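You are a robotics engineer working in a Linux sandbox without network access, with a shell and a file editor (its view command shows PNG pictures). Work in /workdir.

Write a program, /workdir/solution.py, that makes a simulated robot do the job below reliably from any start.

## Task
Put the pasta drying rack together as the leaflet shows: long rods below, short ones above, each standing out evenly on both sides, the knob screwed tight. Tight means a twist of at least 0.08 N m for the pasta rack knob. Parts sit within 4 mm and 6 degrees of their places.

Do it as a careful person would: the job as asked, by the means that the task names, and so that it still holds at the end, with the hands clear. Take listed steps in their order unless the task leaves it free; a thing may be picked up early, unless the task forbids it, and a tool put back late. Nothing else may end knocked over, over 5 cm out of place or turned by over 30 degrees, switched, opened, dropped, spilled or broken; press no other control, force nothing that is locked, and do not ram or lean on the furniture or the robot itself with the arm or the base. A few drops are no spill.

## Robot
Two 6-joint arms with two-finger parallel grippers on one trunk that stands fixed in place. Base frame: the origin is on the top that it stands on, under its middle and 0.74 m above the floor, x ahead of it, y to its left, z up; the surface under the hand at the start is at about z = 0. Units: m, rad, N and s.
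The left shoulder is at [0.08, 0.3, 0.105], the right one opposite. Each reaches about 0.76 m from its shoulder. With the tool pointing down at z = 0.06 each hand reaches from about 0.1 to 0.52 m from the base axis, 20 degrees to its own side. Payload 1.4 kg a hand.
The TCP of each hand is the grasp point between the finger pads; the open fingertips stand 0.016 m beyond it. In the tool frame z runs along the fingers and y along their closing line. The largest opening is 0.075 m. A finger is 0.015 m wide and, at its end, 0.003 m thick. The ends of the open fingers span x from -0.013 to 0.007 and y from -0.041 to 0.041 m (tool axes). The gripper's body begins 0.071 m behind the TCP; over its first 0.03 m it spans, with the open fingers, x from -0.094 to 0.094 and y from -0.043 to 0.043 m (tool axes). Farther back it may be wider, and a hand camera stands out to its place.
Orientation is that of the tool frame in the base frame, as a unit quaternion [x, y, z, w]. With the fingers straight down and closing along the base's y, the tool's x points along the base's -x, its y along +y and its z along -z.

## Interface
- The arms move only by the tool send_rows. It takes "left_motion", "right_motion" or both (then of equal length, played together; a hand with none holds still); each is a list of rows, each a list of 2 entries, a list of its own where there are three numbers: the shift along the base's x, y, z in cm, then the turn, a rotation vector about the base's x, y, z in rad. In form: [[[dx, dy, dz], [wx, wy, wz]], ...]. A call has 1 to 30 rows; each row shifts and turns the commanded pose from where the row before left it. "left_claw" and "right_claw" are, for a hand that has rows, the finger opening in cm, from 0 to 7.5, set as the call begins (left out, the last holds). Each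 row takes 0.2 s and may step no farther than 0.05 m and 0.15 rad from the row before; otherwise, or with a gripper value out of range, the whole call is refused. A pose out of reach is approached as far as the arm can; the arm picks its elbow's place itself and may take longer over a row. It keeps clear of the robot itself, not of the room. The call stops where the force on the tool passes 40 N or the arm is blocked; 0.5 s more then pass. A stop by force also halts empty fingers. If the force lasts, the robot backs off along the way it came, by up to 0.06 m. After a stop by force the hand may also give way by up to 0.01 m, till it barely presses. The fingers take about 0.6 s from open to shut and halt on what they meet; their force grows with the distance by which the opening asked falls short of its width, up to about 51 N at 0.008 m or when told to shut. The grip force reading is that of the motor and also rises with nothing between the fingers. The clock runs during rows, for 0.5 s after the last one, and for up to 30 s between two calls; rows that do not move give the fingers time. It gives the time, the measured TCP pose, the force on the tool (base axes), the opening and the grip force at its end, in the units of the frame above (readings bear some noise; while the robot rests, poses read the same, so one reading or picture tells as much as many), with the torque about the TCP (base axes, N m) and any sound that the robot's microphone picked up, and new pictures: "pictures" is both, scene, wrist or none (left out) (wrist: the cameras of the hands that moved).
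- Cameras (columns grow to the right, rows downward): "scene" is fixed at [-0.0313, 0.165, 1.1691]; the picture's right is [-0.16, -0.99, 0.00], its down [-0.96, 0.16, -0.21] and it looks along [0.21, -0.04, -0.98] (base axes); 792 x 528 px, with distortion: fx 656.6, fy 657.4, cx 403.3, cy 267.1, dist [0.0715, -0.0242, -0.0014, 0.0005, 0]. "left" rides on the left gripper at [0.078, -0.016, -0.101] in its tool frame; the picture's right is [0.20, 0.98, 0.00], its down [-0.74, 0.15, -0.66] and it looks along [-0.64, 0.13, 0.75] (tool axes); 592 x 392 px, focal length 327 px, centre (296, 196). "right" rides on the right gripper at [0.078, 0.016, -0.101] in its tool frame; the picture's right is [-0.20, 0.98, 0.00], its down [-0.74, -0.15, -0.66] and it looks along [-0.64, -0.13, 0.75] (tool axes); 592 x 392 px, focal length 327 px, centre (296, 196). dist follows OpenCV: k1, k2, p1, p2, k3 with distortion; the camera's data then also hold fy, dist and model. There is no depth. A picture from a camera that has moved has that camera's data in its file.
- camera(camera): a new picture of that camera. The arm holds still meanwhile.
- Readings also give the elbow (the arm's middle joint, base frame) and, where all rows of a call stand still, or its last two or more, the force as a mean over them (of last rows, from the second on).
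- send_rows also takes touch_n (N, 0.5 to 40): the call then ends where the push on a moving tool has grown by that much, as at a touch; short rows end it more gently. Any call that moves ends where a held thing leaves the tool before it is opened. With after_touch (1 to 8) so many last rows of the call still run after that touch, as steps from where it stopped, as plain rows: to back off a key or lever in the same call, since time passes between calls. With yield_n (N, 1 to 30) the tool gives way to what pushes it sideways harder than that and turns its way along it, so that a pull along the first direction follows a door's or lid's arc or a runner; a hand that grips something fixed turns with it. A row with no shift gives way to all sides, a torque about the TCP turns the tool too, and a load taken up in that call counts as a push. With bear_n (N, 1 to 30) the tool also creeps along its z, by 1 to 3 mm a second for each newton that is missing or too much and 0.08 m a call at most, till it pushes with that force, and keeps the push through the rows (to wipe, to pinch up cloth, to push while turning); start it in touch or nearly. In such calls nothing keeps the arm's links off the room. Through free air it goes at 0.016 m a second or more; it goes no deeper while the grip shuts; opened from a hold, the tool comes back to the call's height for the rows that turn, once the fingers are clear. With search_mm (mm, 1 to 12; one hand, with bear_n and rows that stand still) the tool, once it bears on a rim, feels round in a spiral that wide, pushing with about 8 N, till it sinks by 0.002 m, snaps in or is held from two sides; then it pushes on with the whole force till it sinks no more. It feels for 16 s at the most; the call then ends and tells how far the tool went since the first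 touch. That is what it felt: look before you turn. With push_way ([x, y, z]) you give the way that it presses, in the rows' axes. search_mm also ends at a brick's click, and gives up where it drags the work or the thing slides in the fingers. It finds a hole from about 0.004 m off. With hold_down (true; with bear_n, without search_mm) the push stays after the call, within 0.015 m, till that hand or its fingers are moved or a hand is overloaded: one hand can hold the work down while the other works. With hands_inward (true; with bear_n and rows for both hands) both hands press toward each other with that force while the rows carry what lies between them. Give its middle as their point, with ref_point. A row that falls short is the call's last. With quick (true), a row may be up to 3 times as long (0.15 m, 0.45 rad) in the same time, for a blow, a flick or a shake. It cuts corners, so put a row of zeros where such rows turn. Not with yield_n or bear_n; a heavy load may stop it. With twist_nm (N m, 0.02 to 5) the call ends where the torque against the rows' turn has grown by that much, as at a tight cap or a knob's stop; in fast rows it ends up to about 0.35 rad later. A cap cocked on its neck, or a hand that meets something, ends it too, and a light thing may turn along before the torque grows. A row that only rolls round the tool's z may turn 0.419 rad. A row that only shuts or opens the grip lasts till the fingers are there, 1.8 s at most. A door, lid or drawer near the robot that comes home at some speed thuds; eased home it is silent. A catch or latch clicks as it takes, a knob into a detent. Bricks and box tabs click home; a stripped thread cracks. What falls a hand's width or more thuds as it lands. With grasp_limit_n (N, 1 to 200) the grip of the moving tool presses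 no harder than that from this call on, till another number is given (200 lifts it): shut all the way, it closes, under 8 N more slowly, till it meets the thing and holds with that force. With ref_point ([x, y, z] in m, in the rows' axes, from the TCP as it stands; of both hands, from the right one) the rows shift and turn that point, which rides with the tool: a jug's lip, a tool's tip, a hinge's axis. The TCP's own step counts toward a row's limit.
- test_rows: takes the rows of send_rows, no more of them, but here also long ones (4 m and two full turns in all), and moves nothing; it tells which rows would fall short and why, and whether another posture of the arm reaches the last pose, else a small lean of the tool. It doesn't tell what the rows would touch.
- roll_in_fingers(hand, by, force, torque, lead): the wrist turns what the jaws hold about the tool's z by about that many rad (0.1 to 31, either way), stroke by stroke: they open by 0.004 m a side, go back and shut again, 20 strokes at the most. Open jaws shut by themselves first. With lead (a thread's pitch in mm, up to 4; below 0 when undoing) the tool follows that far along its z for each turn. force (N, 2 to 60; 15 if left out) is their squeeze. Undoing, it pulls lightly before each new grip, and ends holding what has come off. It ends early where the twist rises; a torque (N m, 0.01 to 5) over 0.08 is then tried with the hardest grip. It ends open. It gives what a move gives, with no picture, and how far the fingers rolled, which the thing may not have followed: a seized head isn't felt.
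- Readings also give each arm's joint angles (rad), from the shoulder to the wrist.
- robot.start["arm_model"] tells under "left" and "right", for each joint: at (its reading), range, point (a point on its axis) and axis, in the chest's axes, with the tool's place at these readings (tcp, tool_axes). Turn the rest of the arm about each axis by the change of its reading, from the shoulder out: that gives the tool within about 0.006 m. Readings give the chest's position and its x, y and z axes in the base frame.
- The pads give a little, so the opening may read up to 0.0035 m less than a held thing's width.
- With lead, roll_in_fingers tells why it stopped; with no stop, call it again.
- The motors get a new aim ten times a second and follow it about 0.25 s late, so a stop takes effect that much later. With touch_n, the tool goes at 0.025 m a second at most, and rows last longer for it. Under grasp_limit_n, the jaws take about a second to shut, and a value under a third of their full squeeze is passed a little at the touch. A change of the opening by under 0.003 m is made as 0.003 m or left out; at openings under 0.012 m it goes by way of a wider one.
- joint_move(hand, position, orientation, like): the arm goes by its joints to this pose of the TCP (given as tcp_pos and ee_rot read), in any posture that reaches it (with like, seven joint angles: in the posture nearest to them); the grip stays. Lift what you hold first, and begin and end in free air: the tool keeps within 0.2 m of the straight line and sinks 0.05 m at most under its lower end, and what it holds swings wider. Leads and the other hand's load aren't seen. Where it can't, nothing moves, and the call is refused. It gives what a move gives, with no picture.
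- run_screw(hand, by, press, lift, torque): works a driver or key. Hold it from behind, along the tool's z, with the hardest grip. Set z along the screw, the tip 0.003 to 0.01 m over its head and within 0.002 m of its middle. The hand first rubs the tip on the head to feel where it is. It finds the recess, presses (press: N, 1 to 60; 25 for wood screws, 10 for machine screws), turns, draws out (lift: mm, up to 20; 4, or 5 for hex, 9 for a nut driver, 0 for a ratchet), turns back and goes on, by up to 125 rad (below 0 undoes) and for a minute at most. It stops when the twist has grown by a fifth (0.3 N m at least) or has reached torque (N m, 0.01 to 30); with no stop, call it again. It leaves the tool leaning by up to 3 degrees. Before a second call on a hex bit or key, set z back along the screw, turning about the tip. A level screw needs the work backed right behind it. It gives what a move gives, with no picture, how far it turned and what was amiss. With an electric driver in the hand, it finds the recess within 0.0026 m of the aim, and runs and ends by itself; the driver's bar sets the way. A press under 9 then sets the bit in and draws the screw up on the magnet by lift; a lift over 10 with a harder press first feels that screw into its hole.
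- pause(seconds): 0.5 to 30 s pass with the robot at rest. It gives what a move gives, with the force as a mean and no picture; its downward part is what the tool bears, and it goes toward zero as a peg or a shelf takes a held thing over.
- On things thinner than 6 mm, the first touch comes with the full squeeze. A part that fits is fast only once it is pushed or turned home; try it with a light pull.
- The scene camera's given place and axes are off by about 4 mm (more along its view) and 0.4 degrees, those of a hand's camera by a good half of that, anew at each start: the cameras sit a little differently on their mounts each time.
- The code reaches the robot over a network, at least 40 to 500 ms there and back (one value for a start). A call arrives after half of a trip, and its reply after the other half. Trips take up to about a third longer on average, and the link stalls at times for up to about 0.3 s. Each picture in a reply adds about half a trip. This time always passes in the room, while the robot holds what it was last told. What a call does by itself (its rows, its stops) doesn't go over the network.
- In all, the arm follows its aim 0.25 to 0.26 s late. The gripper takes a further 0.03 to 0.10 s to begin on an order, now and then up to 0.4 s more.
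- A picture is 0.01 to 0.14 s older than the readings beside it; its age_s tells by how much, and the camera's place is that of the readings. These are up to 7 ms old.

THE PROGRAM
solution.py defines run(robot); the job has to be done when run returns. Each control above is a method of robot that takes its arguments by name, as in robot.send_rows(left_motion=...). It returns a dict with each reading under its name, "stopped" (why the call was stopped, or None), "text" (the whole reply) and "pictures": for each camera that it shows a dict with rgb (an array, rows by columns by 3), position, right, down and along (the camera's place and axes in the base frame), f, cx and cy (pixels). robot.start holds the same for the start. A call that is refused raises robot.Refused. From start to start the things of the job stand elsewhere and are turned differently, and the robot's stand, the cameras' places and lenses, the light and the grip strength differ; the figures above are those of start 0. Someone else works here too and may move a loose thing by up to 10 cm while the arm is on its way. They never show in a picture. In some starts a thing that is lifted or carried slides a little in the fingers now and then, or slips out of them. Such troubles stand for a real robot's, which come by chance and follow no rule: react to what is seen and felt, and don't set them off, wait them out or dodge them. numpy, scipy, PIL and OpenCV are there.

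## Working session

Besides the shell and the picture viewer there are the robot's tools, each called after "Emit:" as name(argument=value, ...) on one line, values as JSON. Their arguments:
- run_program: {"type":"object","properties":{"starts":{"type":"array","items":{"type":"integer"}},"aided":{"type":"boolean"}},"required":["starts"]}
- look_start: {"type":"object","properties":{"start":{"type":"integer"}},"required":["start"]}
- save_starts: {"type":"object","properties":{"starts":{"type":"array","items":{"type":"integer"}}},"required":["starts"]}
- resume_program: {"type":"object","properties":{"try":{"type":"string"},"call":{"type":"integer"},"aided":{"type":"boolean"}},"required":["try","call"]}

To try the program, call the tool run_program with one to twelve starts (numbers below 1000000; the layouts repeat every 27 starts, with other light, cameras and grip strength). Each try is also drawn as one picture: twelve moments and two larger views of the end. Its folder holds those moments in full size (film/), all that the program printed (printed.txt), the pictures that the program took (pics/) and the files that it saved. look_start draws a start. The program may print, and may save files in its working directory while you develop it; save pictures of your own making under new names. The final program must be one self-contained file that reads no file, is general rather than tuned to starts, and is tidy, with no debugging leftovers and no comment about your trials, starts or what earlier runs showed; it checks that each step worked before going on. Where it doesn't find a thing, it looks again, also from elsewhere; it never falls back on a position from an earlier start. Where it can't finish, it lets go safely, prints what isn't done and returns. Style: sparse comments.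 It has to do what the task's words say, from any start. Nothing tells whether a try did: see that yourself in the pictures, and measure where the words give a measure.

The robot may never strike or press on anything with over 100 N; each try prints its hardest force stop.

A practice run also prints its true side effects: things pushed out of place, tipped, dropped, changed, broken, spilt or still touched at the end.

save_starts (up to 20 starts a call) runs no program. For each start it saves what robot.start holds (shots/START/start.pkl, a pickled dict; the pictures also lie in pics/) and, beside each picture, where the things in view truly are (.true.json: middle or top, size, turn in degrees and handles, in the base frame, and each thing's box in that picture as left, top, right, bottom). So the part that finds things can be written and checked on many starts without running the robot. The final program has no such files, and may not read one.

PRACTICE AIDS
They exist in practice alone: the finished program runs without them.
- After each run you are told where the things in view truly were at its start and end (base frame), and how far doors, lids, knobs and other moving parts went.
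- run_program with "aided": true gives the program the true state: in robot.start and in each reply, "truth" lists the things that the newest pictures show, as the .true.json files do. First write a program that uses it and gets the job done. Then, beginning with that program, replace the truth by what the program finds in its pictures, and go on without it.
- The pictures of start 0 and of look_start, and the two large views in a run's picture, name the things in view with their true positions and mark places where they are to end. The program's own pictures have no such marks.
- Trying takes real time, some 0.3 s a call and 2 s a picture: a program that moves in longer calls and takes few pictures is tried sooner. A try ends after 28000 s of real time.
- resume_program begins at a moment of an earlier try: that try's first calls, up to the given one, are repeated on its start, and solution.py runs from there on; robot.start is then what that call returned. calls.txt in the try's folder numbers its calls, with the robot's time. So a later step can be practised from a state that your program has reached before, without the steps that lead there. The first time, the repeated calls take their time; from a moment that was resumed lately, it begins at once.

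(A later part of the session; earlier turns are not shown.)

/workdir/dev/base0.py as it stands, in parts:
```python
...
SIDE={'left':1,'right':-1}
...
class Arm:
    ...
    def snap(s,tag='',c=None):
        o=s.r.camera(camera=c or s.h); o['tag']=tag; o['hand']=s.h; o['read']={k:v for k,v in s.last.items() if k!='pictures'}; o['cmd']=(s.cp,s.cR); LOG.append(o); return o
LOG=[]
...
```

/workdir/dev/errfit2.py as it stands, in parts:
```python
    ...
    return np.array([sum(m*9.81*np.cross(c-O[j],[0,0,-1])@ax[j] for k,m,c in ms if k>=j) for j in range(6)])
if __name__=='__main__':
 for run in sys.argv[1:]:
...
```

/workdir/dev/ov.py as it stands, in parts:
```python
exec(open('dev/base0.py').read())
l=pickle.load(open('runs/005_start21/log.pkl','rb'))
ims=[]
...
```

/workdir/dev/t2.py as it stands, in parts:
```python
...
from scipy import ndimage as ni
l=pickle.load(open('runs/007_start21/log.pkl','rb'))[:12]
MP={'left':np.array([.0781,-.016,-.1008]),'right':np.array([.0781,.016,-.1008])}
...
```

View /workdir/dev/v.png

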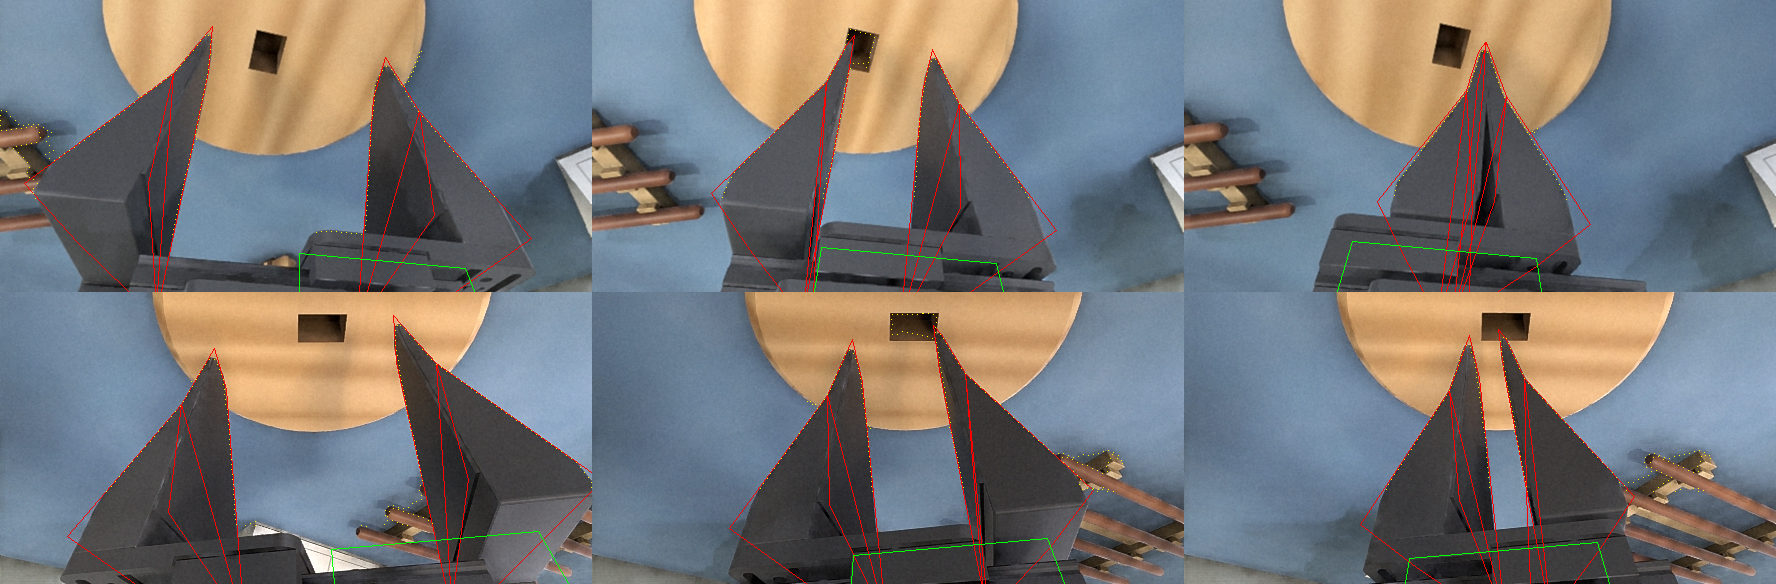

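```bash
cd /workdir; mkdir -p dev/src; python3 - <<'E'
exec(open('dev/base0.py').read())
for h in SIDE:
    M=[]
    for s in range(27):
        d=pickle.load(open(f'shots/{s}/start.pkl','rb')); c=d['pictures'][h]; m=d['arm_model'][h]
        R=np.array(m['tool_axes']).T; p=np.array(m['tcp'])+[0,0,0.105]
        M.append(np.r_[R.T@(c['position']-p),R.T@c['right'],R.T@c['along']])
    print(np.median(M,0)*1000,np.std(M,0)*1000)
E
cat > dev/src/a_geometry.py <<'E'
"""Assembles the pasta drying rack: post into the foot, seven rods from the bottom up, knob on top.

The arms' readings are some degrees off, so the program keeps one Gaussian belief over the arms' errors and the
parts' poses and refines it by fitting the parts' outlines to the edges in every picture.
"""
import itertools

import cv2
import numpy as np
from scipy.linalg import block_diag
from scipy.spatial.transform import Rotation

MM = 1e-3
DEG = np.pi / 180
EX, EY, EZ = np.eye(3)
norm = np.linalg.norm


class Setback(Exception):
    """A step did not work out; it may be tried again."""


# ---------------------------------------------------------------- geometry

def spin(vector):
    return cv2.Rodrigues(np.asarray(vector, float))[0]


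def spin_of(R):
    return Rotation.from_matrix(R[:3, :3]).as_rotvec()


def frame(R=np.eye(3), p=(0, 0, 0)):
    T = np.eye(4)
    T[:3, :3], T[:3, 3] = R, p
    return T


def shift(p):
    return frame(p=p)


def turn(vector, about=np.zeros(3)):
    R = spin(vector)
    return frame(R, about - R @ about)


def inverse(T):
    return frame(T[:3, :3].T, -T[:3, :3].T @ T[:3, 3])


def carry(T, points):
    return np.asarray(points) @ T[:3, :3].T + T[:3, 3]


def unit(v):
    return v / (norm(v, axis=-1, keepdims=True) + 1e-12)


def wrap(angle, period=2 * np.pi):
    return (angle + period / 2) % period - period / 2


def bearing(v):
    return np.arctan2(v[1], v[0])


def swing(a, b):
    """The shortest rotation vector that takes direction a to b."""
    axis = np.cross(a, b)
    return unit(axis) * np.arctan2(norm(axis), a @ b)


def gap(A, B):
    return norm(B[:3, 3] - A[:3, 3]), np.arccos(np.clip((np.sum(A[:3, :3] * B[:3, :3]) - 1) / 2, -1, 1))


def line(A, B, step=0.02, angle=0.08):
    far, wide = gap(A, B)
    n = int(max(1, np.ceil(far / step), np.ceil(wide / angle)))
    w = spin_of(B @ inverse(A))
    return [frame(spin(w * t) @ A[:3, :3], A[:3, 3] + (B - A)[:3, 3] * t) for t in np.arange(1, n + 1) / n]


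def hand_at(p, heading, tilt=0.0, lean=0.0):
    """Fingers down, then tipped towards the heading by tilt and sideways by lean."""
    return frame(spin(EZ * heading) @ spin(EX * lean) @ spin(EY * (np.pi - tilt)), p)


# ---------------------------------------------------------------- kinematics

WRIST_TO_TCP = np.array([0.044, 0, 0.1663])
UPPER_ARM, FOREARM, FOREARM_BEND, WRIST_LINK = 0.264, np.hypot(0.06, 0.245), np.arctan2(0.06, 0.245), 0.074
JOINT_LOW = np.array([-2.5, -1.5359, 0.035, -1.5359, -1.5359, -2.059])
JOINT_HIGH = np.array([2.5, 2.059, 3.054, 1.5359, 1.5359, 2.059])
LINK_WEIGHT = np.array([0, 14, 10, 4.5, 4, 6])


def chain(side, q):
    """The tool's pose, and a point on and the direction of each joint's axis."""
    out = np.array([np.cos(q[0]), np.sin(q[0]), 0])
    across = np.array([-out[1], out[0], 0])
    points = [np.array([0.06, 0.3 * side, 0.105])]
    pitch = q[1] + q[2] + q[3]
    for length, a in ((0.02, np.pi / 2), (UPPER_ARM, q[1]), (FOREARM, q[1] + q[2] - FOREARM_BEND), (WRIST_LINK, pitch)):
        points.append(points[-1] + length * (out * np.sin(a) + EZ * np.cos(a)))
    link = np.array([out * np.cos(pitch) - EZ * np.sin(pitch), across, out * np.sin(pitch) + EZ * np.cos(pitch)]).T
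    R = link @ spin(EX * q[4]) @ spin(EZ * q[5])
    axes = np.array([EZ, across, across, across, link[:, 0], R[:, 2]])
    return frame(R, points[-1] + R @ WRIST_TO_TCP), np.array(points + points[-1:]), axes


def joints_for(side, T):
    w = T[:3, 3] - T[:3, :3] @ WRIST_TO_TCP - [0.06, 0.3 * side, 0.105]
    base = bearing(w)
    M = spin(-EZ * base) @ T[:3, :3]
    pitch = np.arctan2(M[0, 2], M[2, 2]) % (2 * np.pi)
    out, up = np.hypot(w[0], w[1]) - 0.02 - WRIST_LINK * np.sin(pitch), w[2] - WRIST_LINK * np.cos(pitch)
    bend = np.arccos(np.clip((out ** 2 + up ** 2 - UPPER_ARM ** 2 - FOREARM ** 2) / (2 * UPPER_ARM * FOREARM), -1, 1))
    shoulder = np.arctan2(out, up) - np.arctan2(FOREARM * np.sin(bend), UPPER_ARM + FOREARM * np.cos(bend))
    elbow = bend + FOREARM_BEND
    return np.array([base, shoulder, elbow, pitch - shoulder - elbow, -np.arcsin(np.clip(M[1, 2], -1, 1)),
                     np.arctan2(M[1, 0], M[1, 1])])


def joint_room(q):
    """How far the posture is from the joints' ends and from a stretched arm or a folded wrist."""
    return min((q - JOINT_LOW).min(), (JOINT_HIGH - q).min(), q[2] - FOREARM_BEND - 0.15, 2.85 - q[2], 1.42 - abs(q[4]))


def weight_torques(side, q):
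    T, points, axes = chain(side, q)
    centres = (points + np.vstack([points[1:], points[5] + T[:3, :3] @ [0.02, 0, 0.16]])) / 2
    moment = np.cumsum((LINK_WEIGHT[:, None] * centres)[::-1], 0)[::-1]
    lever = moment - np.cumsum(LINK_WEIGHT[::-1])[::-1, None] * points
    return axes[:, 1] * lever[:, 0] - axes[:, 0] * lever[:, 1]


def camera_mount(side):
    along, right = unit(np.array([-0.6428, 0.1331 * side, 0.7544])), unit(np.array([0.1331 * side, 0.6428, 0]))
    return frame(np.array([right, np.cross(along, right), along]).T, (0.078, -0.0161 * side, -0.101))


E
cat > dev/src/b_shapes.py <<'E'
# ---------------------------------------------------------------- the parts' shapes, each about its own z

FOOT_RADIUS, FOOT_HEIGHT = 0.085, 0.03
SOCKET = (0.012, 0.008)
POST_FLAT, POST_LENGTH, TENON_LENGTH, STUD_LENGTH = 0.017, 0.23, 0.024, 0.016
TENON = (0.0117, 0.0077)
HOLE_RADIUS = 0.0065
HOLES = [(0.055 + 0.025 * i, 45 * i * DEG) for i in range(7)]
ROD_RADIUS, LONG, SHORT = 0.006, 0.30, 0.22
KNOB_RADIUS, KNOB_WAIST = 0.016, 0.019
KNOB_HEAD = [(0.011, 0.007), (0.0145, 0.011), (0.016, 0.016), (0.016, 0.022), (0.0145, 0.027), (0.011, 0.031)]
KNOB_NECK = [(0.012, 0), (0.012, 0.007)]
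OUTLINE, HOLE_RIM, CREASE = range(3)


def ring(radius, z, n=48, phase=0.0):
    a = phase + np.arange(n) * 2 * np.pi / n
    return np.c_[radius * np.cos(a), radius * np.sin(a), np.full(n, z)]


def lathe(profile, n=48, phase=0.0):
    return np.vstack([ring(r, z, n, phase) for r, z in profile])


def rectangle(a, b, z):
    return np.array([[a, b, z], [-a, b, z], [-a, -b, z], [a, -b, z]])


def loop(corners, kind):
    return corners, np.roll(corners, -1, 0), kind


def weighted(*groups):
    return np.vstack([np.c_[points, np.full(len(points), w / len(points))] for points, w in groups])


class Shape:
    """solids: corners of the convex pieces. probes: places that show (+) or don't show (-) the part's colour."""

    def __init__(self, colour, solids, probes):
        self.colour, self.solids, self.probes = colour, solids, probes
        self.drums = [(norm(s[:, :2], axis=1).max(), s[:, 2].min(), s[:, 2].max()) for s in solids]

    def marks(self, eye):
        """Edges on the first solid's faces, as seen from eye."""
        return []


class Foot(Shape):
    def __init__(self):
        body = lathe([(FOOT_RADIUS, 0), (FOOT_RADIUS, FOOT_HEIGHT - 0.005), (FOOT_RADIUS - 0.005, FOOT_HEIGHT)], 96)
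        probes = weighted((lathe([(r, FOOT_HEIGHT) for r in (0.04, 0.062, 0.072, 0.079)], 12), 1),
                          (lathe([(r, 0.018) for r in (0.091, 0.1)], 12), -0.7))
        super().__init__('wood', [body], probes)

    def marks(self, eye):
        return [loop(rectangle(*SOCKET, FOOT_HEIGHT), HOLE_RIM)]


class Post(Shape):
    def __init__(self):
        corner = POST_FLAT / np.cos(np.pi / 8)
        body = lathe([(corner, 0), (corner, POST_LENGTH)], 8, np.pi / 8)
        tenon = np.vstack([rectangle(*TENON, 0), rectangle(*TENON, 0.003 - TENON_LENGTH),
                           rectangle(TENON[0] - 0.0015, TENON[1] - 0.0015, -TENON_LENGTH)])
        along = np.linspace(0, POST_LENGTH - 0.005, 10)
        probes = weighted((lathe([(0.011, z) for z in along], 4), 1), (lathe([(0.032, z) for z in along], 8), -0.7),
                          (lathe([(0, -TENON_LENGTH - 0.01), (0, POST_LENGTH + 0.012)], 1), -0.15))
        super().__init__('wood', [body, tenon], probes)

    def marks(self, eye):
        def faces(a):
            return eye[0] * np.cos(a) + eye[1] * np.sin(a) - POST_FLAT

        edges = []
        for (z, a), side in itertools.product(HOLES, (0, np.pi)):
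            if faces(a + side) > 0.3 * norm(eye - EZ * z):
                mouth = shift(EZ * z) @ turn(EZ * (a + side)) @ turn(EY * np.pi / 2)
                edges.append(loop(carry(mouth, ring(HOLE_RADIUS, POST_FLAT, 24)), HOLE_RIM))
        for i in range(8):
            if min(faces(i * np.pi / 4), faces((i + 1) * np.pi / 4)) > 0.3 * norm(eye[:2]):
                edges.append((self.solids[0][[i]], self.solids[0][[i + 8]], CREASE))
        return edges


class Rod(Shape):
    def __init__(self, length):
        self.half = h = length / 2
        body = lathe([(0.0035, -h), (ROD_RADIUS, 0.004 - h), (ROD_RADIUS, h - 0.004), (0.0035, h)], 24)
        along = np.linspace(0.004 - h, h - 0.004, 28)
        probes = weighted((lathe([(0, z) for z in along], 1), 1), (lathe([(0.015, z) for z in along[::3]], 4), -0.6),
                          (lathe([(0, s * (h + d)) for s in (1, -1) for d in (0.005, 0.015, 0.03)], 1), -0.5))
        super().__init__('rod', [body], probes)


class Knob(Shape):
    def __init__(self):
        probes = weighted((lathe([(0.005, KNOB_WAIST), (0.012, KNOB_WAIST)], 6), 1),
                          (lathe([(0.024, KNOB_WAIST), (0.032, KNOB_WAIST)], 8), -0.8))
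        super().__init__('red', [lathe(KNOB_HEAD, 32), lathe(KNOB_NECK, 32)], probes)


FINGER = np.array([[8, 0, 17], [-8.3, 0.1, 10.8], [6.4, 2.7, 15.1], [4.2, 0.3, -4.3], [8.6, 7.3, -13.7],
                   [2.7, 3.1, -52.6], [-70.6, 2.9, -63.1], [7.7, 27.6, -59.3], [-14, 24, -78], [-16, 0, -74.4]]) * MM
SLIDER = np.array([[-14, -37, -55], [-14, 22, -55], [-14, 22, -80], [-14, -37, -80]]) * MM
RAIL = np.array([[-14, -46, -59], [-14, 46, -59], [-14, 46, -80], [-14, -46, -80]]) * MM


def gripper_solids(opening):
    finger = FINGER + EY * opening / 2
    return [piece * [1, s, 1] for piece in (finger[:7], finger[4:]) for s in (1, -1)] + [SLIDER + EY * opening / 2, RAIL]


def hits_drum(eye, points, drum, margin):
    """Whether the sight lines from eye to the points pass through a cylinder about z."""
    radius, low, high = drum
    d = points - eye
    a, b = np.sum(d[:, :2] ** 2, 1) + 1e-12, d[:, :2] @ eye[:2]
    square = b * b - a * (eye[:2] @ eye[:2] - (radius + margin) ** 2)
    root = np.sqrt(np.maximum(square, 0))
    ends = (np.array([[low - margin], [high + margin]]) - eye[2]) / (d[:, 2] + 1e-12)
    enter, leave = np.maximum((-b - root) / a, ends.min(0)), np.minimum((-b + root) / a, ends.max(0))
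    return (square > 0) & (np.maximum(enter, 0) < np.minimum(leave, 1))


E
cat > dev/src/c_belief.py <<'E'
# ---------------------------------------------------------------- belief

def spread(move, rotate):
    """Covariance of a pose from standard deviations in mm and degrees."""
    return np.diag(np.r_[np.ones(3) * move * MM, np.ones(3) * rotate * DEG] ** 2)


def nudge(x):
    return frame(spin(x[3:]), x[:3])


def twists(T):
    """World twists for small shifts and turns of T in its own axes."""
    R = T[:3, :3]
    return np.block([[R, np.cross(T[:3, 3], R.T).T], [np.zeros((3, 3)), R]])


class Belief:
    def __init__(self):
        self.x, self.P = np.zeros(0), np.zeros((0, 0))

    def add(self, covariance, mean=0.0):
        n = len(self.x)
        self.x, self.P = np.r_[self.x, np.ones(len(covariance)) * mean], block_diag(self.P, covariance)
        return slice(n, len(self.x))

    def fade(self, slot, keep, covariance):
        keep = np.ones(len(covariance)) * keep
        self.x[slot] *= keep
        self.P[slot] *= keep[:, None]
        self.P[:, slot] *= keep
        self.P[slot, slot] += covariance


class Thing:
    """A pose that rides on a parent: an arm, another thing or (None) the table."""

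    def __init__(self, belief, name, shape=None):
        self.belief, self.name, self.shape = belief, name, shape
        self.slot = belief.add(spread(0, 0))
        self.parent = self.local = None

    @property
    def known(self):
        return self.local is not None

    @property
    def pose(self):
        T = self.local @ nudge(self.belief.x[self.slot])
        return self.parent.pose @ T if self.parent else T

    def jacobian(self):
        J = self.parent.jacobian() if self.parent else np.zeros((6, len(self.belief.x)))
        J[:, self.slot] = twists(self.pose)
        return J

    def put(self, T, doubt, parent=None):
        """Sets the world pose, with a doubt in the thing's own axes."""
        self.parent, self.local = parent, inverse(parent.pose) @ T if parent else T
        self.belief.fade(self.slot, 0, doubt)

    def loosen(self, doubt, own_axes=True):
        self.local = self.local @ nudge(self.belief.x[self.slot])
        self.belief.x[self.slot] = 0
        B = np.eye(6) if own_axes else np.kron(np.eye(2), self.pose[:3, :3].T)
        self.belief.fade(self.slot, 1, B @ doubt @ B.T)


class Linkage:
    """An arm's true posture: its reading plus, for each joint, an offset, sag, backlash and what is left as play."""

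    ERROR_MEAN = np.array([[0, 0, 0, 0, 0, 0], [0, 0, 0, 0.6, 0.5, 0], [0, 0, 0, 0.15, 0.1, 0], [-0.12, 0, 0, 0, 0, -0.08]])
    ERROR_DOUBT = np.array([[1.5, 1.5, 1.5, 2.5, 2, 2], [0, 0.08, 0.2, 0.5, 0.6, 0], [0, 0, 0, 0.15, 0.15, 0.2],
                            [0.1, 0.03, 0.03, 0.05, 0.08, 0.1]])
    PLAY = np.array([0.12, 0.06, 0.08, 0.15, 0.15, 0.2]) * DEG

    def __init__(self, belief, name):
        self.belief, self.name, self.side = belief, name, 1 if name == 'left' else -1
        self.errors = belief.add(np.diag((self.ERROR_DOUBT.ravel() * DEG) ** 2), self.ERROR_MEAN.ravel() * DEG)
        self.play = belief.add(np.diag(self.PLAY ** 2))
        self.read, self.trail, self.opening = np.zeros(6), np.zeros(6), 0.075
        self.terms = self.error_terms(self.read, self.trail)
        self.camera = Thing(belief, name)
        self.camera.put(self.pose @ camera_mount(self.side), spread(2.5, 0.3), self)

    def error_terms(self, q, trail):
        torque = weight_torques(self.side, q)
        return np.array([np.ones(6), torque, np.tanh(torque / 0.05), trail])

    def take_reading(self, T):
        q = joints_for(self.side, T)
        keep = np.exp(-abs(q - self.read) / 0.02 - 0.01)
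        self.belief.fade(self.play, keep, np.diag((1 - keep ** 2) * self.PLAY ** 2))
        self.read, self.trail = q, np.clip(self.trail + (q - self.read) / 0.003, -1, 1)
        self.terms = self.error_terms(q, self.trail)

    def error(self, terms):
        return np.sum(terms * self.belief.x[self.errors].reshape(-1, 6), 0)

    @property
    def joints(self):
        return self.read + self.error(self.terms) + self.belief.x[self.play]

    @property
    def pose(self):
        return chain(self.side, self.joints)[0]

    def reading_for(self, q):
        """What the joints will read when they truly stand at q."""
        near = np.exp(-abs(q - self.joints) / 0.05)
        terms = self.error_terms(q - self.error(self.terms), self.trail * near)
        return q - self.error(terms) - self.belief.x[self.play] * near

    def jacobian(self):
        _, points, axes = chain(self.side, self.joints)
        screws = np.vstack([np.cross(points, axes).T, axes.T])
        J = np.zeros((6, len(self.belief.x)))
        J[:, self.errors], J[:, self.play] = np.hstack([screws * t for t in self.terms]), screws
        return J


E
cat > dev/src/d_vision.py <<'E'
# ---------------------------------------------------------------- vision

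def ramp(x, zero, one):
    return np.clip((x - zero) / (one - zero), 0, 1)


def likeness(rgb, colour):
    r, g, b = np.moveaxis(np.log(rgb + 6), -1, 0)
    if colour == 'wood':
        return ramp(r - b, 0.25, 0.45) * ramp(g - b - 0.8 * (r - g), -0.03, 0.1) * ramp(r - g, 0.02, 0.12)
    if colour == 'rod':
        return ramp(r - g, 0.1, 0.22) * ramp(g - b - 1.1 * (r - g), 0.06, -0.04) * ramp(r - g, 0.9, 0.7)
    if colour == 'red':
        return ramp(r - g - 0.7 * (g - b), 0.35, 0.55)
    if colour == 'table':
        return ramp(b - r, 0.08, 0.2)
    return ramp(g, 4.4, 4.9) * ramp(b - r, 0.15, 0.05)


def sample(image, uv):
    flat = uv.reshape(-1, 2).astype(np.float32)
    grid = np.pad(flat, ((0, -len(flat) % 1024 + 1024), (0, 0))).reshape(-1, 1024, 2)
    values = cv2.remap(image, grid, None, cv2.INTER_LINEAR)
    return values.reshape(-1, *image.shape[2:])[:len(flat)].reshape(*uv.shape[:-1], *image.shape[2:])


def camera_pose(picture):
    axes = np.array([picture['right'], picture['down'], picture['along']]).T
    return frame(Rotation.from_matrix(axes).as_matrix(), picture['position'])


class View:
    """A picture, white-balanced, with the places masked where the robot is in the way."""

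    def __init__(self, picture, camera, balls=()):
        self.camera, self.f = camera, float(picture['f'])
        self.centre = np.array([picture['cx'], picture['cy']]) - 0.5
        self.pose = camera.pose
        rgb = np.asarray(picture['rgb'], np.float32)
        self.free = np.ones(rgb.shape[:2], np.float32)
        if picture.get('dist') is not None:
            lens = np.array([[self.f, 0, self.centre[0]], [0, self.f, self.centre[1]], [0, 0, 1]])
            given = lens + np.diag([0, picture.get('fy', self.f) - self.f, 0])
            rgb, self.free = (cv2.undistort(a, given, np.array(picture['dist'], float), None, lens) for a in (rgb, self.free))
        for ball in balls:
            uv, depth = self.project(ball[:3])
            if depth > 0.03 and abs(uv).max() < 2000:
                cv2.circle(self.free, tuple(int(c) for c in uv), int(self.f * ball[3] / depth), 0, -1)
        hand = np.zeros(rgb.shape[:2], np.uint8)
        if camera.parent:
            for solid in gripper_solids(camera.parent.opening):
                uv = self.project(carry(camera.parent.pose, solid))[0]
                cv2.fillConvexPoly(hand, cv2.convexHull(uv.round().astype(np.int32)), 1)
            cast = np.median(rgb[hand > 0] + 3, 0)
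        else:
            uv = self.project(np.mgrid[0.05:0.6:0.02, -0.5:0.5:0.02, 0:1].reshape(3, -1).T)[0]
            cast = np.median(sample(rgb, uv)[sample(self.free, uv) > 0.9], 0) / [0.78, 1, 1.17]
        self.rgb = (rgb * np.clip(cast[1] / cast, 0.7, 1.4)).astype(np.float32)
        self.free = cv2.erode(self.free * (1 - hand), np.ones((7, 7), np.uint8), borderValue=0)
        self.maps = {}

    def project(self, points):
        X = carry(inverse(self.pose), points)
        return X[..., :2] / np.maximum(X[..., 2:], 1e-3) * self.f + self.centre, X[..., 2]

    def map(self, colour):
        if colour not in self.maps:
            like = cv2.GaussianBlur(likeness(cv2.GaussianBlur(self.rgb, (0, 0), 0.8), colour), (0, 0), 0.8)
            self.maps[colour] = np.dstack([like * self.free, self.free]).astype(np.float32)
        return self.maps[colour]


def rate(views, shape, poses):
    """How well the shape's colour shows at each of the poses (about 0 to 1)."""
    points = (poses[:, :3, :3] @ shape.probes[:, :3].T + poses[:, :3, 3:]).transpose(0, 2, 1)
    total = 0
    for view in views:
        uv, depth = view.project(points)
        total = total + sample(view.map(shape.colour), uv) * ((depth > 0.03) * view.f / 500 / (abs(depth) + 0.2))[..., None]
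    return (total[..., 0] + 0.003) / (total[..., 1] + 0.01) @ shape.probes[:, 3]


def contour(view, thing, others):
    """Visible points on the thing's edges: place in its own frame, pixel, outward direction and kind."""
    T = thing.pose
    M = inverse(view.pose) @ T
    eye = inverse(M)[:3, 3]
    curves = [(*edge, 0) for edge in thing.shape.marks(eye)]
    for i, solid in enumerate(thing.shape.solids):
        rays = unit(solid - eye)
        ends = unit(rays[[solid[:, 2].argmin(), solid[:, 2].argmax()]].sum(0))
        flat = rays @ spin(swing(EZ, ends + 1e-6))
        hull = cv2.convexHull((1000 * flat[:, :2] / np.maximum(flat[:, 2:], 1e-3)).astype(np.float32), returnPoints=False)
        curves.append((*loop(solid[hull[:, 0]], OUTLINE), i))
    rows = []
    for a, b, kind, solid in curves:
        length = np.r_[0, np.cumsum(norm(b - a, axis=1))]
        n = int(np.clip(length[-1] * view.f / norm((a + b).mean(0) / 2 - eye) / (4, 3, 9)[kind], 6, 160))
        at = np.interp((np.arange(n) + 0.5) / n * length[-1], length, np.arange(len(length)))
        k = at.astype(int)
        X = a[k] + (b - a)[k] * (at - k)[:, None]
        N = np.cross(X - eye, (b - a)[k])
        if kind != CREASE:
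            N *= np.sign(np.sum(N * (X - a.mean(0)), 1))[:, None] * (1 if kind == OUTLINE else -1)
        rows.append(np.c_[X, unit((N @ M[:3, :3].T)[:, :2]), np.full(n, kind), np.full(n, solid)])
    rows = np.vstack(rows)
    world = carry(T, rows[:, :3])
    uv, depth = view.project(world)
    shown = (depth > 0.03) & (sample(view.free, uv) > 0.99)
    for other in others:
        back = inverse(other.pose)
        for i, drum in enumerate(other.shape.drums):
            hidden = hits_drum(carry(back, view.pose[:3, 3]), carry(back, world), drum, (0.5 if other is thing else 1.5) * MM)
            shown &= ~hidden | ((other is thing) & (rows[:, 6] == i))
    return rows[shown, :3], uv[shown], rows[shown, 3:5], rows[shown, 5].astype(int)


def find_edges(view, colour, uv, normal, kind, reach):
    """The best edge across each contour point: its distance in pixels and whether there is one."""
    t = np.arange(-reach - 3.5, reach + 3.6, 0.5)
    across = uv[:, None] + normal[:, None] * t[:, None]
    tangent = normal[:, None, ::-1] * [1, -1] * np.where(kind == CREASE, 2.0, 0.6)[:, None, None]
    profile = sum(sample(view.rgb, across + tangent * s) for s in (-2, -1, 0, 1, 2)) / 5

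    def at(step):
        return profile[:, 6 + step:len(t) - 6 + step]

    inside, outside = at(-5), at(5)
    change = (at(1) + at(2) - at(-1) - at(-2)) / 2
    strength = norm(change, axis=2)
    own, beyond = (np.maximum(likeness(c, colour), 0.4 * ramp((c[..., 0] + 6) / (c[..., 2] + 6), 1.0, 1.2)) for c in (inside, outside))
    darker = ramp(outside[..., 0] / (inside[..., 0] + 1), 0.9, 0.7) * (change[..., 0] < 0)
    merit = own * np.choose(kind[:, None], [1 - 0.75 * beyond, darker, beyond * (abs(t[6:-6]) < 2.6)])
    merit *= np.sqrt(strength) * np.exp(-0.7 * (t[6:-6] / reach) ** 2) * (sample(view.free, across[:, 6:-6]) > 0.99)
    left, middle, right = strength[:, :-2], strength[:, 1:-1], strength[:, 2:]
    merit = merit[:, 1:-1] * (middle >= left) * (middle > right) * (middle > np.where(kind == CREASE, 5, 7)[:, None])
    best = np.arange(len(uv)), merit.argmax(1)
    fine = 0.25 * (left[best] - right[best]) / np.minimum(left[best] - 2 * middle[best] + right[best], -1e-6)
    return t[7:-7][best[1]] + np.clip(fine, -0.3, 0.3), merit[best] > 0.3


class Match:
    """The edges that a view shows near a thing's contour."""

    def __init__(self, view, thing, others, reach):
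        self.view, self.thing = view, thing
        self.points, uv, self.normal, self.kind = contour(view, thing, others)
        offset, self.found = find_edges(view, thing.shape.colour, uv, self.normal, self.kind, reach)
        self.found &= (self.kind != CREASE) | (reach <= 3)
        self.edge = uv + self.normal * offset[:, None]

    def misfit(self):
        """Pixels from each edge to the contour, and their slopes over the belief."""
        world = carry(self.thing.pose, self.points)
        uv, depth = self.view.project(world)
        slope = np.c_[self.normal * self.view.f, -np.sum(self.normal * (uv - self.view.centre), 1)] / depth[:, None]
        slope = slope @ self.view.pose[:3, :3].T
        J = np.c_[slope, np.cross(world, slope)] @ (self.thing.jacobian() - self.view.camera.jacobian())
        return np.sum(self.normal * (uv - self.edge), 1), J

    def share(self, *kinds):
        """The share of the contour that lies on edges."""
        chosen = np.isin(self.kind, kinds or (OUTLINE, HOLE_RIM))
        return np.sum(chosen & self.found & (abs(self.misfit()[0]) < 1.2)) / max(chosen.sum(), 16)


def fit(view, things, others, reach=8):
    """Moves the belief so that the things' contours lie on the view's edges (an iterated Kalman update)."""
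    belief = view.camera.belief
    prior, n = belief.x.copy(), len(belief.x)
    P = block_diag(belief.P, np.eye(2 * len(things)) * 0.3 ** 2)
    for span in [r for r in (24, 14, 8, 5) if r <= reach] + [3, 2]:
        view.pose = view.camera.pose
        matches = [Match(view, thing, others, span) for thing in things]
        for scale in (0.8, 0.4, 0.25):
            H, pull = np.zeros_like(P), np.zeros(len(P))
            for i, match in enumerate(matches):
                r, J = match.misfit()
                w = match.found / (1 + (r / (scale * span + 0.2)) ** 2) ** 2 * np.where(match.kind == HOLE_RIM, 0.6, 1)
                w /= (0.2 * span) ** 2 * (1 + w.sum() / 60)
                swell = np.zeros((len(r), 2 * len(things)))
                swell[:, 2 * i], swell[:, 2 * i + 1] = match.kind == OUTLINE, match.kind == HOLE_RIM
                wide = np.c_[J, swell]
                H += wide.T * w @ wide
                pull += wide.T * w @ (J @ (belief.x - prior) - r)
            posterior = np.linalg.solve(np.eye(len(P)) + P @ H, P)
            belief.x = prior + (posterior @ pull)[:n]
            view.pose = view.camera.pose
    belief.P = (posterior + posterior.T)[:n, :n] / 2
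    return matches


E
cat > dev/lib.py <<'E'
import glob,pickle,sys,os
os.environ['OPENBLAS_NUM_THREADS']='1'
for f in sorted(glob.glob('/workdir/dev/src/*.py')): exec(compile(open(f).read(),f,'exec'))
np.set_printoptions(precision=4, suppress=True, linewidth=170)
def overlay(view,matches,sc=2):
    im=cv2.resize(np.clip(view.rgb,0,255).astype(np.uint8)[:,:,::-1],None,fx=sc,fy=sc,interpolation=cv2.INTER_CUBIC)
    for m in matches:
        uv=view.project(carry(m.thing.pose,m.points))[0]; r=m.misfit()[0]
        for u,ok in zip(uv,m.found&(abs(r)<1.2)): cv2.circle(im,tuple(int(c) for c in np.round(((u+0.5)*sc-0.5)*8)),8 if sc>1 else 4,(0,255,0) if ok else (255,0,255),-1,cv2.LINE_AA,3)
    return im
def grid(ims,cols,out='/workdir/dev/v.png'):
    ims=list(ims)
    while len(ims)%cols: ims.append(np.zeros_like(ims[0]))
    cv2.imwrite(out,np.vstack([np.hstack(ims[i:i+cols]) for i in range(0,len(ims),cols)]))
E
cat > dev/t3.py <<'E'
exec(open('dev/lib.py').read())
import time
def calib(run,verbose=False):
    l=pickle.load(open(run+'/log.pkl','rb'))
    B=Belief(); A={h:Linkage(B,h) for h in ('left','right')}
    tr={t['name']:t for t in l[0]['truth']}
    foot=Thing(B,'foot',Foot()); t=tr['pasta rack foot']; foot.put(frame(spin(EZ*t['yaw']*DEG),np.array(t['centre'])*[1,1,0]),spread([10,10,0.1],[0.02,0.02,5]))
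    def view(o):
        a=A[o['hand']]; p=o['pictures'][a.name]; a.take_reading(camera_pose(p)@inverse(camera_mount(a.side))); return View(p,a.camera)
    seen={'left':0,'right':0}
    for o in l:
        if o['tag']!='foot': continue
        v=view(o); t0=time.time(); seen[o['hand']]+=1
        u0=v.project(foot.pose[:3,3])[0]
        if seen[o['hand']]<3:
            x0=B.x.copy(); P0=B.P.copy()
        m=fit(v,[foot],[foot],24 if seen[o['hand']]<5 else 8)[0]
        if verbose: print(o['hand'],(v.project(foot.pose[:3,3])[0]-u0).round(1),round(m.share(OUTLINE),2),round(m.share(HOLE_RIM),2),end=' | ')
    print('\n',foot.pose[:3,3],t['centre'],bearing(foot.pose[:,0])/DEG,t['yaw'],time.time()-t0)
    for a in A.values(): print((B.x[a.errors]/DEG).reshape(-1,6).round(2).tolist(),B.x[a.camera.slot]*1000)
    return l,B,A,tr,view
if __name__=='__main__':
    l,B,A,tr,view=calib('runs/005_start21',True)
    t=tr['pasta rack post']; post=Thing(B,'post',Post())
    ims=[]
    for i in (49,50,55,57):
        v=view(l[i])
        T=shift(t['centre'])@turn(EZ*(t['yaw']+26)*DEG)@turn(EY*np.pi/2)@turn(EZ*np.pi*3/4)@shift(-EZ*0.111)
        c=np.array([turn(EZ*a*DEG,np.array(t['centre']))@T for a in range(-30,30)]); k=rate([v],post.shape,c).argmax(); print(k-30)
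        post.put(c[k],spread(1,1)); ims.append(overlay(v,[Match(v,post,[post],3)],1))
    grid(ims,2)
E
python3 dev/t3.py
```

```text
[  78.1397  -16.0926 -101.021   202.8585  979.1826   -0.0002 -643.1871  133.4183  754.1881] [0.2315 0.1973 0.1075 0.8043 0.1749 1.0637 0.6832 0.9749 0.5591]
[  77.9125   15.9914 -100.5291 -202.8021  979.2007   -0.0434 -643.1347 -132.9808  754.1349] [0.6246 0.9609 0.108  0.7831 0.1779 0.9642 0.6394 0.9854 0.6024]
left [ -7.1 -17.2] 1.0 1.0 | left [-2.   2.3] 0.99 1.0 | left [-0.6  1.3] 1.0 1.0 | left [4.7 0.3] 0.99 1.0 | left [-1.3  1.7] 1.0 1.0 | left [-0.9  0.1] 1.0 1.0 | left [1.3 1.9] 0.99 1.0 | left [ 1.4 -0.8] 0.98 1.0 | left [ 4.5 -1.6] 1.0 1.0 | left [-1.  -1.1] 0.97 1.0 | left [ 0.1 -0.6] 0.96 1.0 | left [-0.7  1.4] 1.0 1.0 | left [-0.4  0.5] 0.99 1.0 | left [2.6 2.8] 1.0 0.95 | left [-0.5  0.1] 0.95 1.0 | left [-0.1 -1.1] 0.98 1.0 | left [0.2 1.2] 1.0 1.0 | left [-0.  -1.4] 0.98 1.0 | left [-0.1  0.6] 1.0 1.0 | left [-2.3  0.1] 0.85 1.0 | left [-0.7 -0. ] 0.99 1.0 | left [ 3.8 -0.8] 0.99 1.0 | left [ 0.9 -3.1] 1.0 1.0 | left [-2.9  1.8] 1.0 0.19 | right [-11.2   2.8] 0.97 1.0 | right [ 0.4 -1. ] 1.0 1.0 | right [2.1 2.6] 0.98 1.0 | right [-0.8 -3. ] 0.99 1.0 | right [0.7 0.5] 0.95 1.0 | right [ 3.5 -0.5] 0.95 1.0 | right [-0.7 -1.7] 0.97 1.0 | right [-1.9  0.3] 1.0 1.0 | right [-0.3 -0.3] 0.98 1.0 | right [1.6 0.2] 1.0 1.0 | right [0.9 0.3] 0.98 1.0 | right [-0.9 -3.1] 1.0 1.0 | right [-3.1  0.1] 1.0 1.0 | right [ 0.9 -1. ] 0.92 1.0 | right [ 0.  -0.4] 0.95 1.0 | right [1.1 0.5] 0.97 1.0 | right [-0.6 -2.7] 1.0 1.0 | right [-0.9  0.9] 1.0 1.0 | right [-0.5  0.2] 0.99 1.0 | right [ 0.5 -0.3] 1.0 1.0 | right [-0.5 -0.4] 0.99 1.0 | right [1.3 0.2] 1.0 0.97 | right [ 0.1 -2.1] 1.0 1.0 | right [ 1.4 -1. ] 0.98 1.0 | 
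 [0.293  0.0422 0.    ] [0.299, 0.037, 0.015] 127.65148161015316 127.0 0.019188642501831055
[[1.26, -0.43, 0.36, 2.31, -0.95, 1.14], [0.0, 0.08, 0.17, 0.18, -0.27, 0.0], [0.0, 0.0, 0.0, 0.22, -0.02, 0.07], [-0.02, -0.01, 0.03, -0.01, 0.06, -0.02]] [-1.1858 -3.3157 -4.9559 -5.1957 -1.1192  1.0701]
[[0.56, 0.01, 0.18, 0.21, -0.53, 0.85], [0.0, 0.04, 0.03, 0.25, -0.59, 0.0], [0.0, 0.0, 0.0, 0.09, 0.02, -0.02], [-0.12, -0.02, 0.03, 0.02, -0.03, -0.05]] [ -2.5267  -2.8807  -0.8407 -10.4782  -1.1185   1.3891]
20
15
12
15
```

View /workdir/dev/v.png

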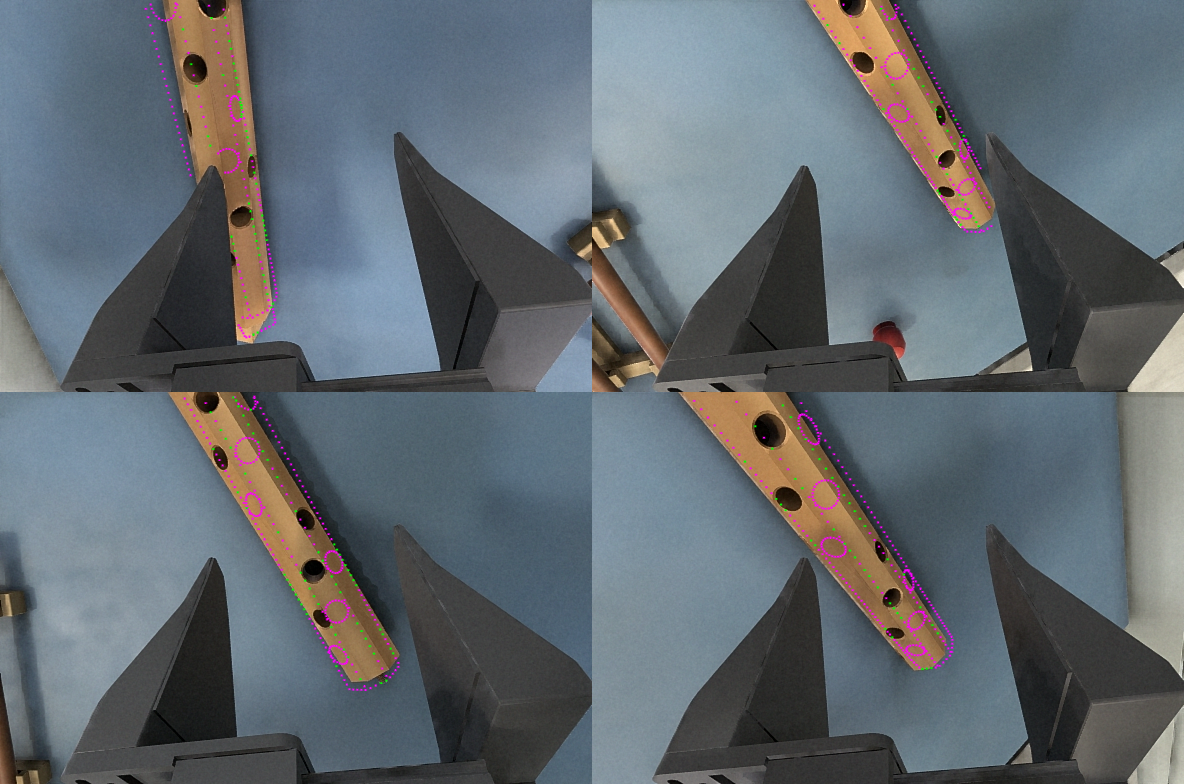

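```bash
cd /workdir; sed -i 's/spread(\[10,10,0.1\],\[0.02,0.02,5\])/spread([.3,.3,0.1],[0.02,0.02,.3])/' dev/t3.py; sed -i 's/-0.6428, 0.1331 \* side, 0.7544/-0.6431, 0.1332 * side, 0.7542/; s/0.1331 \* side, 0.6428, 0/0.1332 * side, 0.6431, 0/; s/(0.078, -0.0161 \* side, -0.101)/(0.078, -0.0161 * side, -0.1008)/' dev/src/a_geometry.py
cat > dev/t4.py <<'E'
__name__='x'
exec(open('dev/t3.py').read())
from scipy import ndimage as ni
l,B,A,tr,view=calib('runs/005_start21')
t=tr['pasta rack post']
T=shift(t['centre'])@turn(EZ*(t['yaw']+42)*DEG)@turn(EY*np.pi/2)@turn(EZ*np.pi*3/4)
for i in range(49,59):
    v=view(l[i]); w=v.map('wood')[...,0]>0.3; bright=w&(v.rgb[...,0]>0.6*np.median(v.rgb[...,0][w]))
    lab,n=ni.label(ni.binary_fill_holes(bright)&~bright); out=[]
    for k in range(1,n+1):
        if (lab==k).sum()<60: continue
        u=np.array(ni.center_of_mass(lab==k))[::-1]; M=inverse(T)@v.pose
        d=M[:3,:3]@np.r_[(u-v.centre)/v.f,1]; e=M[:3,3]; N=ring(1,0,8); s=((0.017-N@e)/(N@d))[N@d<0].max(); p=e+s*d
        out.append((round(p[2]*1000),round(bearing(p)/DEG)))
    print(i,sorted(out))
E
python3 dev/t4.py
```

```text
 [0.2986 0.0373 0.    ] [0.299, 0.037, 0.015] 127.18008509498024 127.0 0.018866539001464844
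[[1.23, 1.42, -2.05, 2.71, -1.03, 1.08], [0.0, -0.04, 0.29, 0.11, -0.7, 0.0], [0.0, 0.0, 0.0, 0.2, -0.06, 0.07], [-0.05, -0.01, 0.03, -0.02, 0.08, -0.06]] [-0.865  -5.186  -2.5356 -4.4873 -1.3672  0.5011]
[[-0.47, -0.19, 0.51, 0.15, -0.53, 0.78], [0.0, 0.05, 0.01, 0.27, -0.55, 0.0], [0.0, 0.0, 0.0, 0.09, 0.02, 0.01], [-0.11, -0.02, 0.03, 0.02, -0.02, -0.04]] [ -2.4972  -2.7715  -1.001  -10.5767  -1.1121   1.3018]
49 [(-7, 160), (50, 68)]
50 [(-33, 92), (18, 22), (47, 58), (77, 109)]
51 [(-3, 153), (51, 70)]
52 [(-55, 66), (-31, 104), (-6, 157), (51, 73)]
53 [(-58, 61), (-32, 100), (-3, 155)]
54 [(-51, 67), (53, 75)]
55 [(-30, 93), (24, 20), (50, 60), (78, 113)]
56 [(-52, 69), (-29, 104)]
57 [(-59, 52), (-32, 97), (48, 64), (87, 138)]
58 [(53, 75), (78, 114)]
```

```bash
cd /workdir; cat > dev/t4.py <<'E'
__name__='x'
exec(open('dev/t3.py').read())
from scipy.optimize import minimize
def setp(p,phase):
    global POST_LENGTH,TENON_LENGTH,TENON,HOLE_RADIUS,HOLES,POST_FLAT
    p=np.array(p)*MM
    POST_LENGTH,TENON_LENGTH,HOLE_RADIUS,POST_FLAT=p[0],p[1],p[4],p[5]; TENON=(p[2],p[3]); HOLES=[(p[6+i],(phase+45*i)*DEG) for i in range(7)]
    return Post()
p=np.array([230,24,11.7,7.7,6.5,17]+[53+26*i for i in range(7)],float)
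items=[]
for run in ('runs/005_start21','runs/005_start20'):
    l,B,A,tr,view=calib(run); t=tr['pasta rack post']; post=Thing(B,'post',Post())
    items.append((l,B,view,t,post,B.x.copy(),B.P.copy()))
def track(p,phase,roll):
    out=[];sh=setp(p,phase)
    for l,B,view,t,post,x,P in items:
        B.x,B.P=x.copy(),P.copy(); post.shape=sh
        for i in range(49,59):
            v=view(l[i])
            if i==49:
                T=shift(t['centre'])@turn(EZ*(t['yaw']+40)*DEG)@turn(EY*np.pi/2)@turn(EZ*roll*DEG)@shift(-EZ*0.111)
                c=np.array([turn(EZ*a*DEG,np.array(t['centre']))@T for a in range(-30,30)]); k=rate([v],post.shape,c).argmax()
                post.put(c[k],spread(0,0)); post.loosen(spread([3,3,.1],[.05,.05,3]),False)
            m=fit(v,[post],[post],8)[0]; out.append((v,post.pose,m.share(OUTLINE),m.share(HOLE_RIM),m.share(CREASE)))
    return out
tmp=Thing(Belief(),'t')
def cost(p,out,phase):
    tmp.shape=setp(p,phase); c=[]
    for v,T,*_ in out:
        tmp.local=T; X,uv,n,k=contour(v,tmp,[tmp]); o,f=find_edges(v,'wood',uv,n,k,3); c.append(np.log1p((np.where(f,o,3)/0.6)**2))
    return np.mean(np.concatenate(c))
best=None
for phase,roll in ((45,135),(135,45)):
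    out=track(p,phase,roll); c=cost(p,out,phase); print(phase,roll,c,np.mean([o[2:] for o in out],0))
    if best is None or c<best[0]: best=(c,phase,roll)
_,phase,roll=best
for it,st in enumerate((1.5,0.7,0.4,0.3)):
    out=track(p,phase,roll)
    for j in range(len(p)):
        d=np.linspace(-2,2,5)*st*(0.4 if j in (2,3,4,5) else 1); c=[cost(p+np.eye(len(p))[j]*x,out,phase) for x in d]
        k=np.clip(np.argmin(c),1,3); q=np.polyfit(d[k-1:k+2],c[k-1:k+2],2); p[j]+=np.clip(-q[1]/2/q[0],d[0],d[-1]) if q[0]>0 else d[np.argmin(c)]
    print(p.round(2),cost(p,out,phase),np.mean([o[2:] for o in out],0))
ims=[]
for i in (0,6,12,15):
    v,T,*_=out[i]; tmp.local=T; X,uv,n,k=contour(v,tmp,[tmp]); im=np.clip(v.rgb,0,255).astype(np.uint8)[:,:,::-1].copy()
    for u in uv: im[int(round(u[1])),int(round(u[0]))]=(0,255,0)
    ims.append(im)
grid(ims,2)
for it in items: print(carry(inverse(it[4].pose),it[3]['centre']),bearing(it[4].pose[:,2])/DEG,it[3]['yaw'])
E
time python3 dev/t4.py | tail -8
```

```text
45 135 0.9134304403777496 [0.8909 0.5049 0.9141]
135 45 0.86675329736178 [0.9094 0.5024 0.9295]
[229.76  21.    10.79   6.5    5.89  16.91  52.13  78.63 105.38 130.36 157.75 184.07 210.99] 0.7641691279191489 [0.9094 0.5024 0.9295]
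[229.83  19.6   10.23   5.94   6.09  16.85  52.    78.51 105.28 130.57 157.84 184.4  211.03] 0.7075116694729846 [0.9043 0.6392 0.9205]
[229.8   18.92   9.91   5.73   6.09  16.84  51.92  78.44 105.16 130.3  157.9  184.6  211.42] 0.7590341065245342 [0.8861 0.652  0.8933]
[229.74  18.32   9.89   5.75   6.12  16.84  51.9   78.38 105.15 130.22 157.93 184.71 211.43] 0.7494716739739934 [0.884  0.6815 0.8954]
[0.0028 0.0031 0.1074] -88.20899156540649 -129.0
[0.0002 0.0002 0.115 ] -95.30591912501556 -136.0
real	0m26.021s
user	0m25.264s
sys	0m0.453s
```

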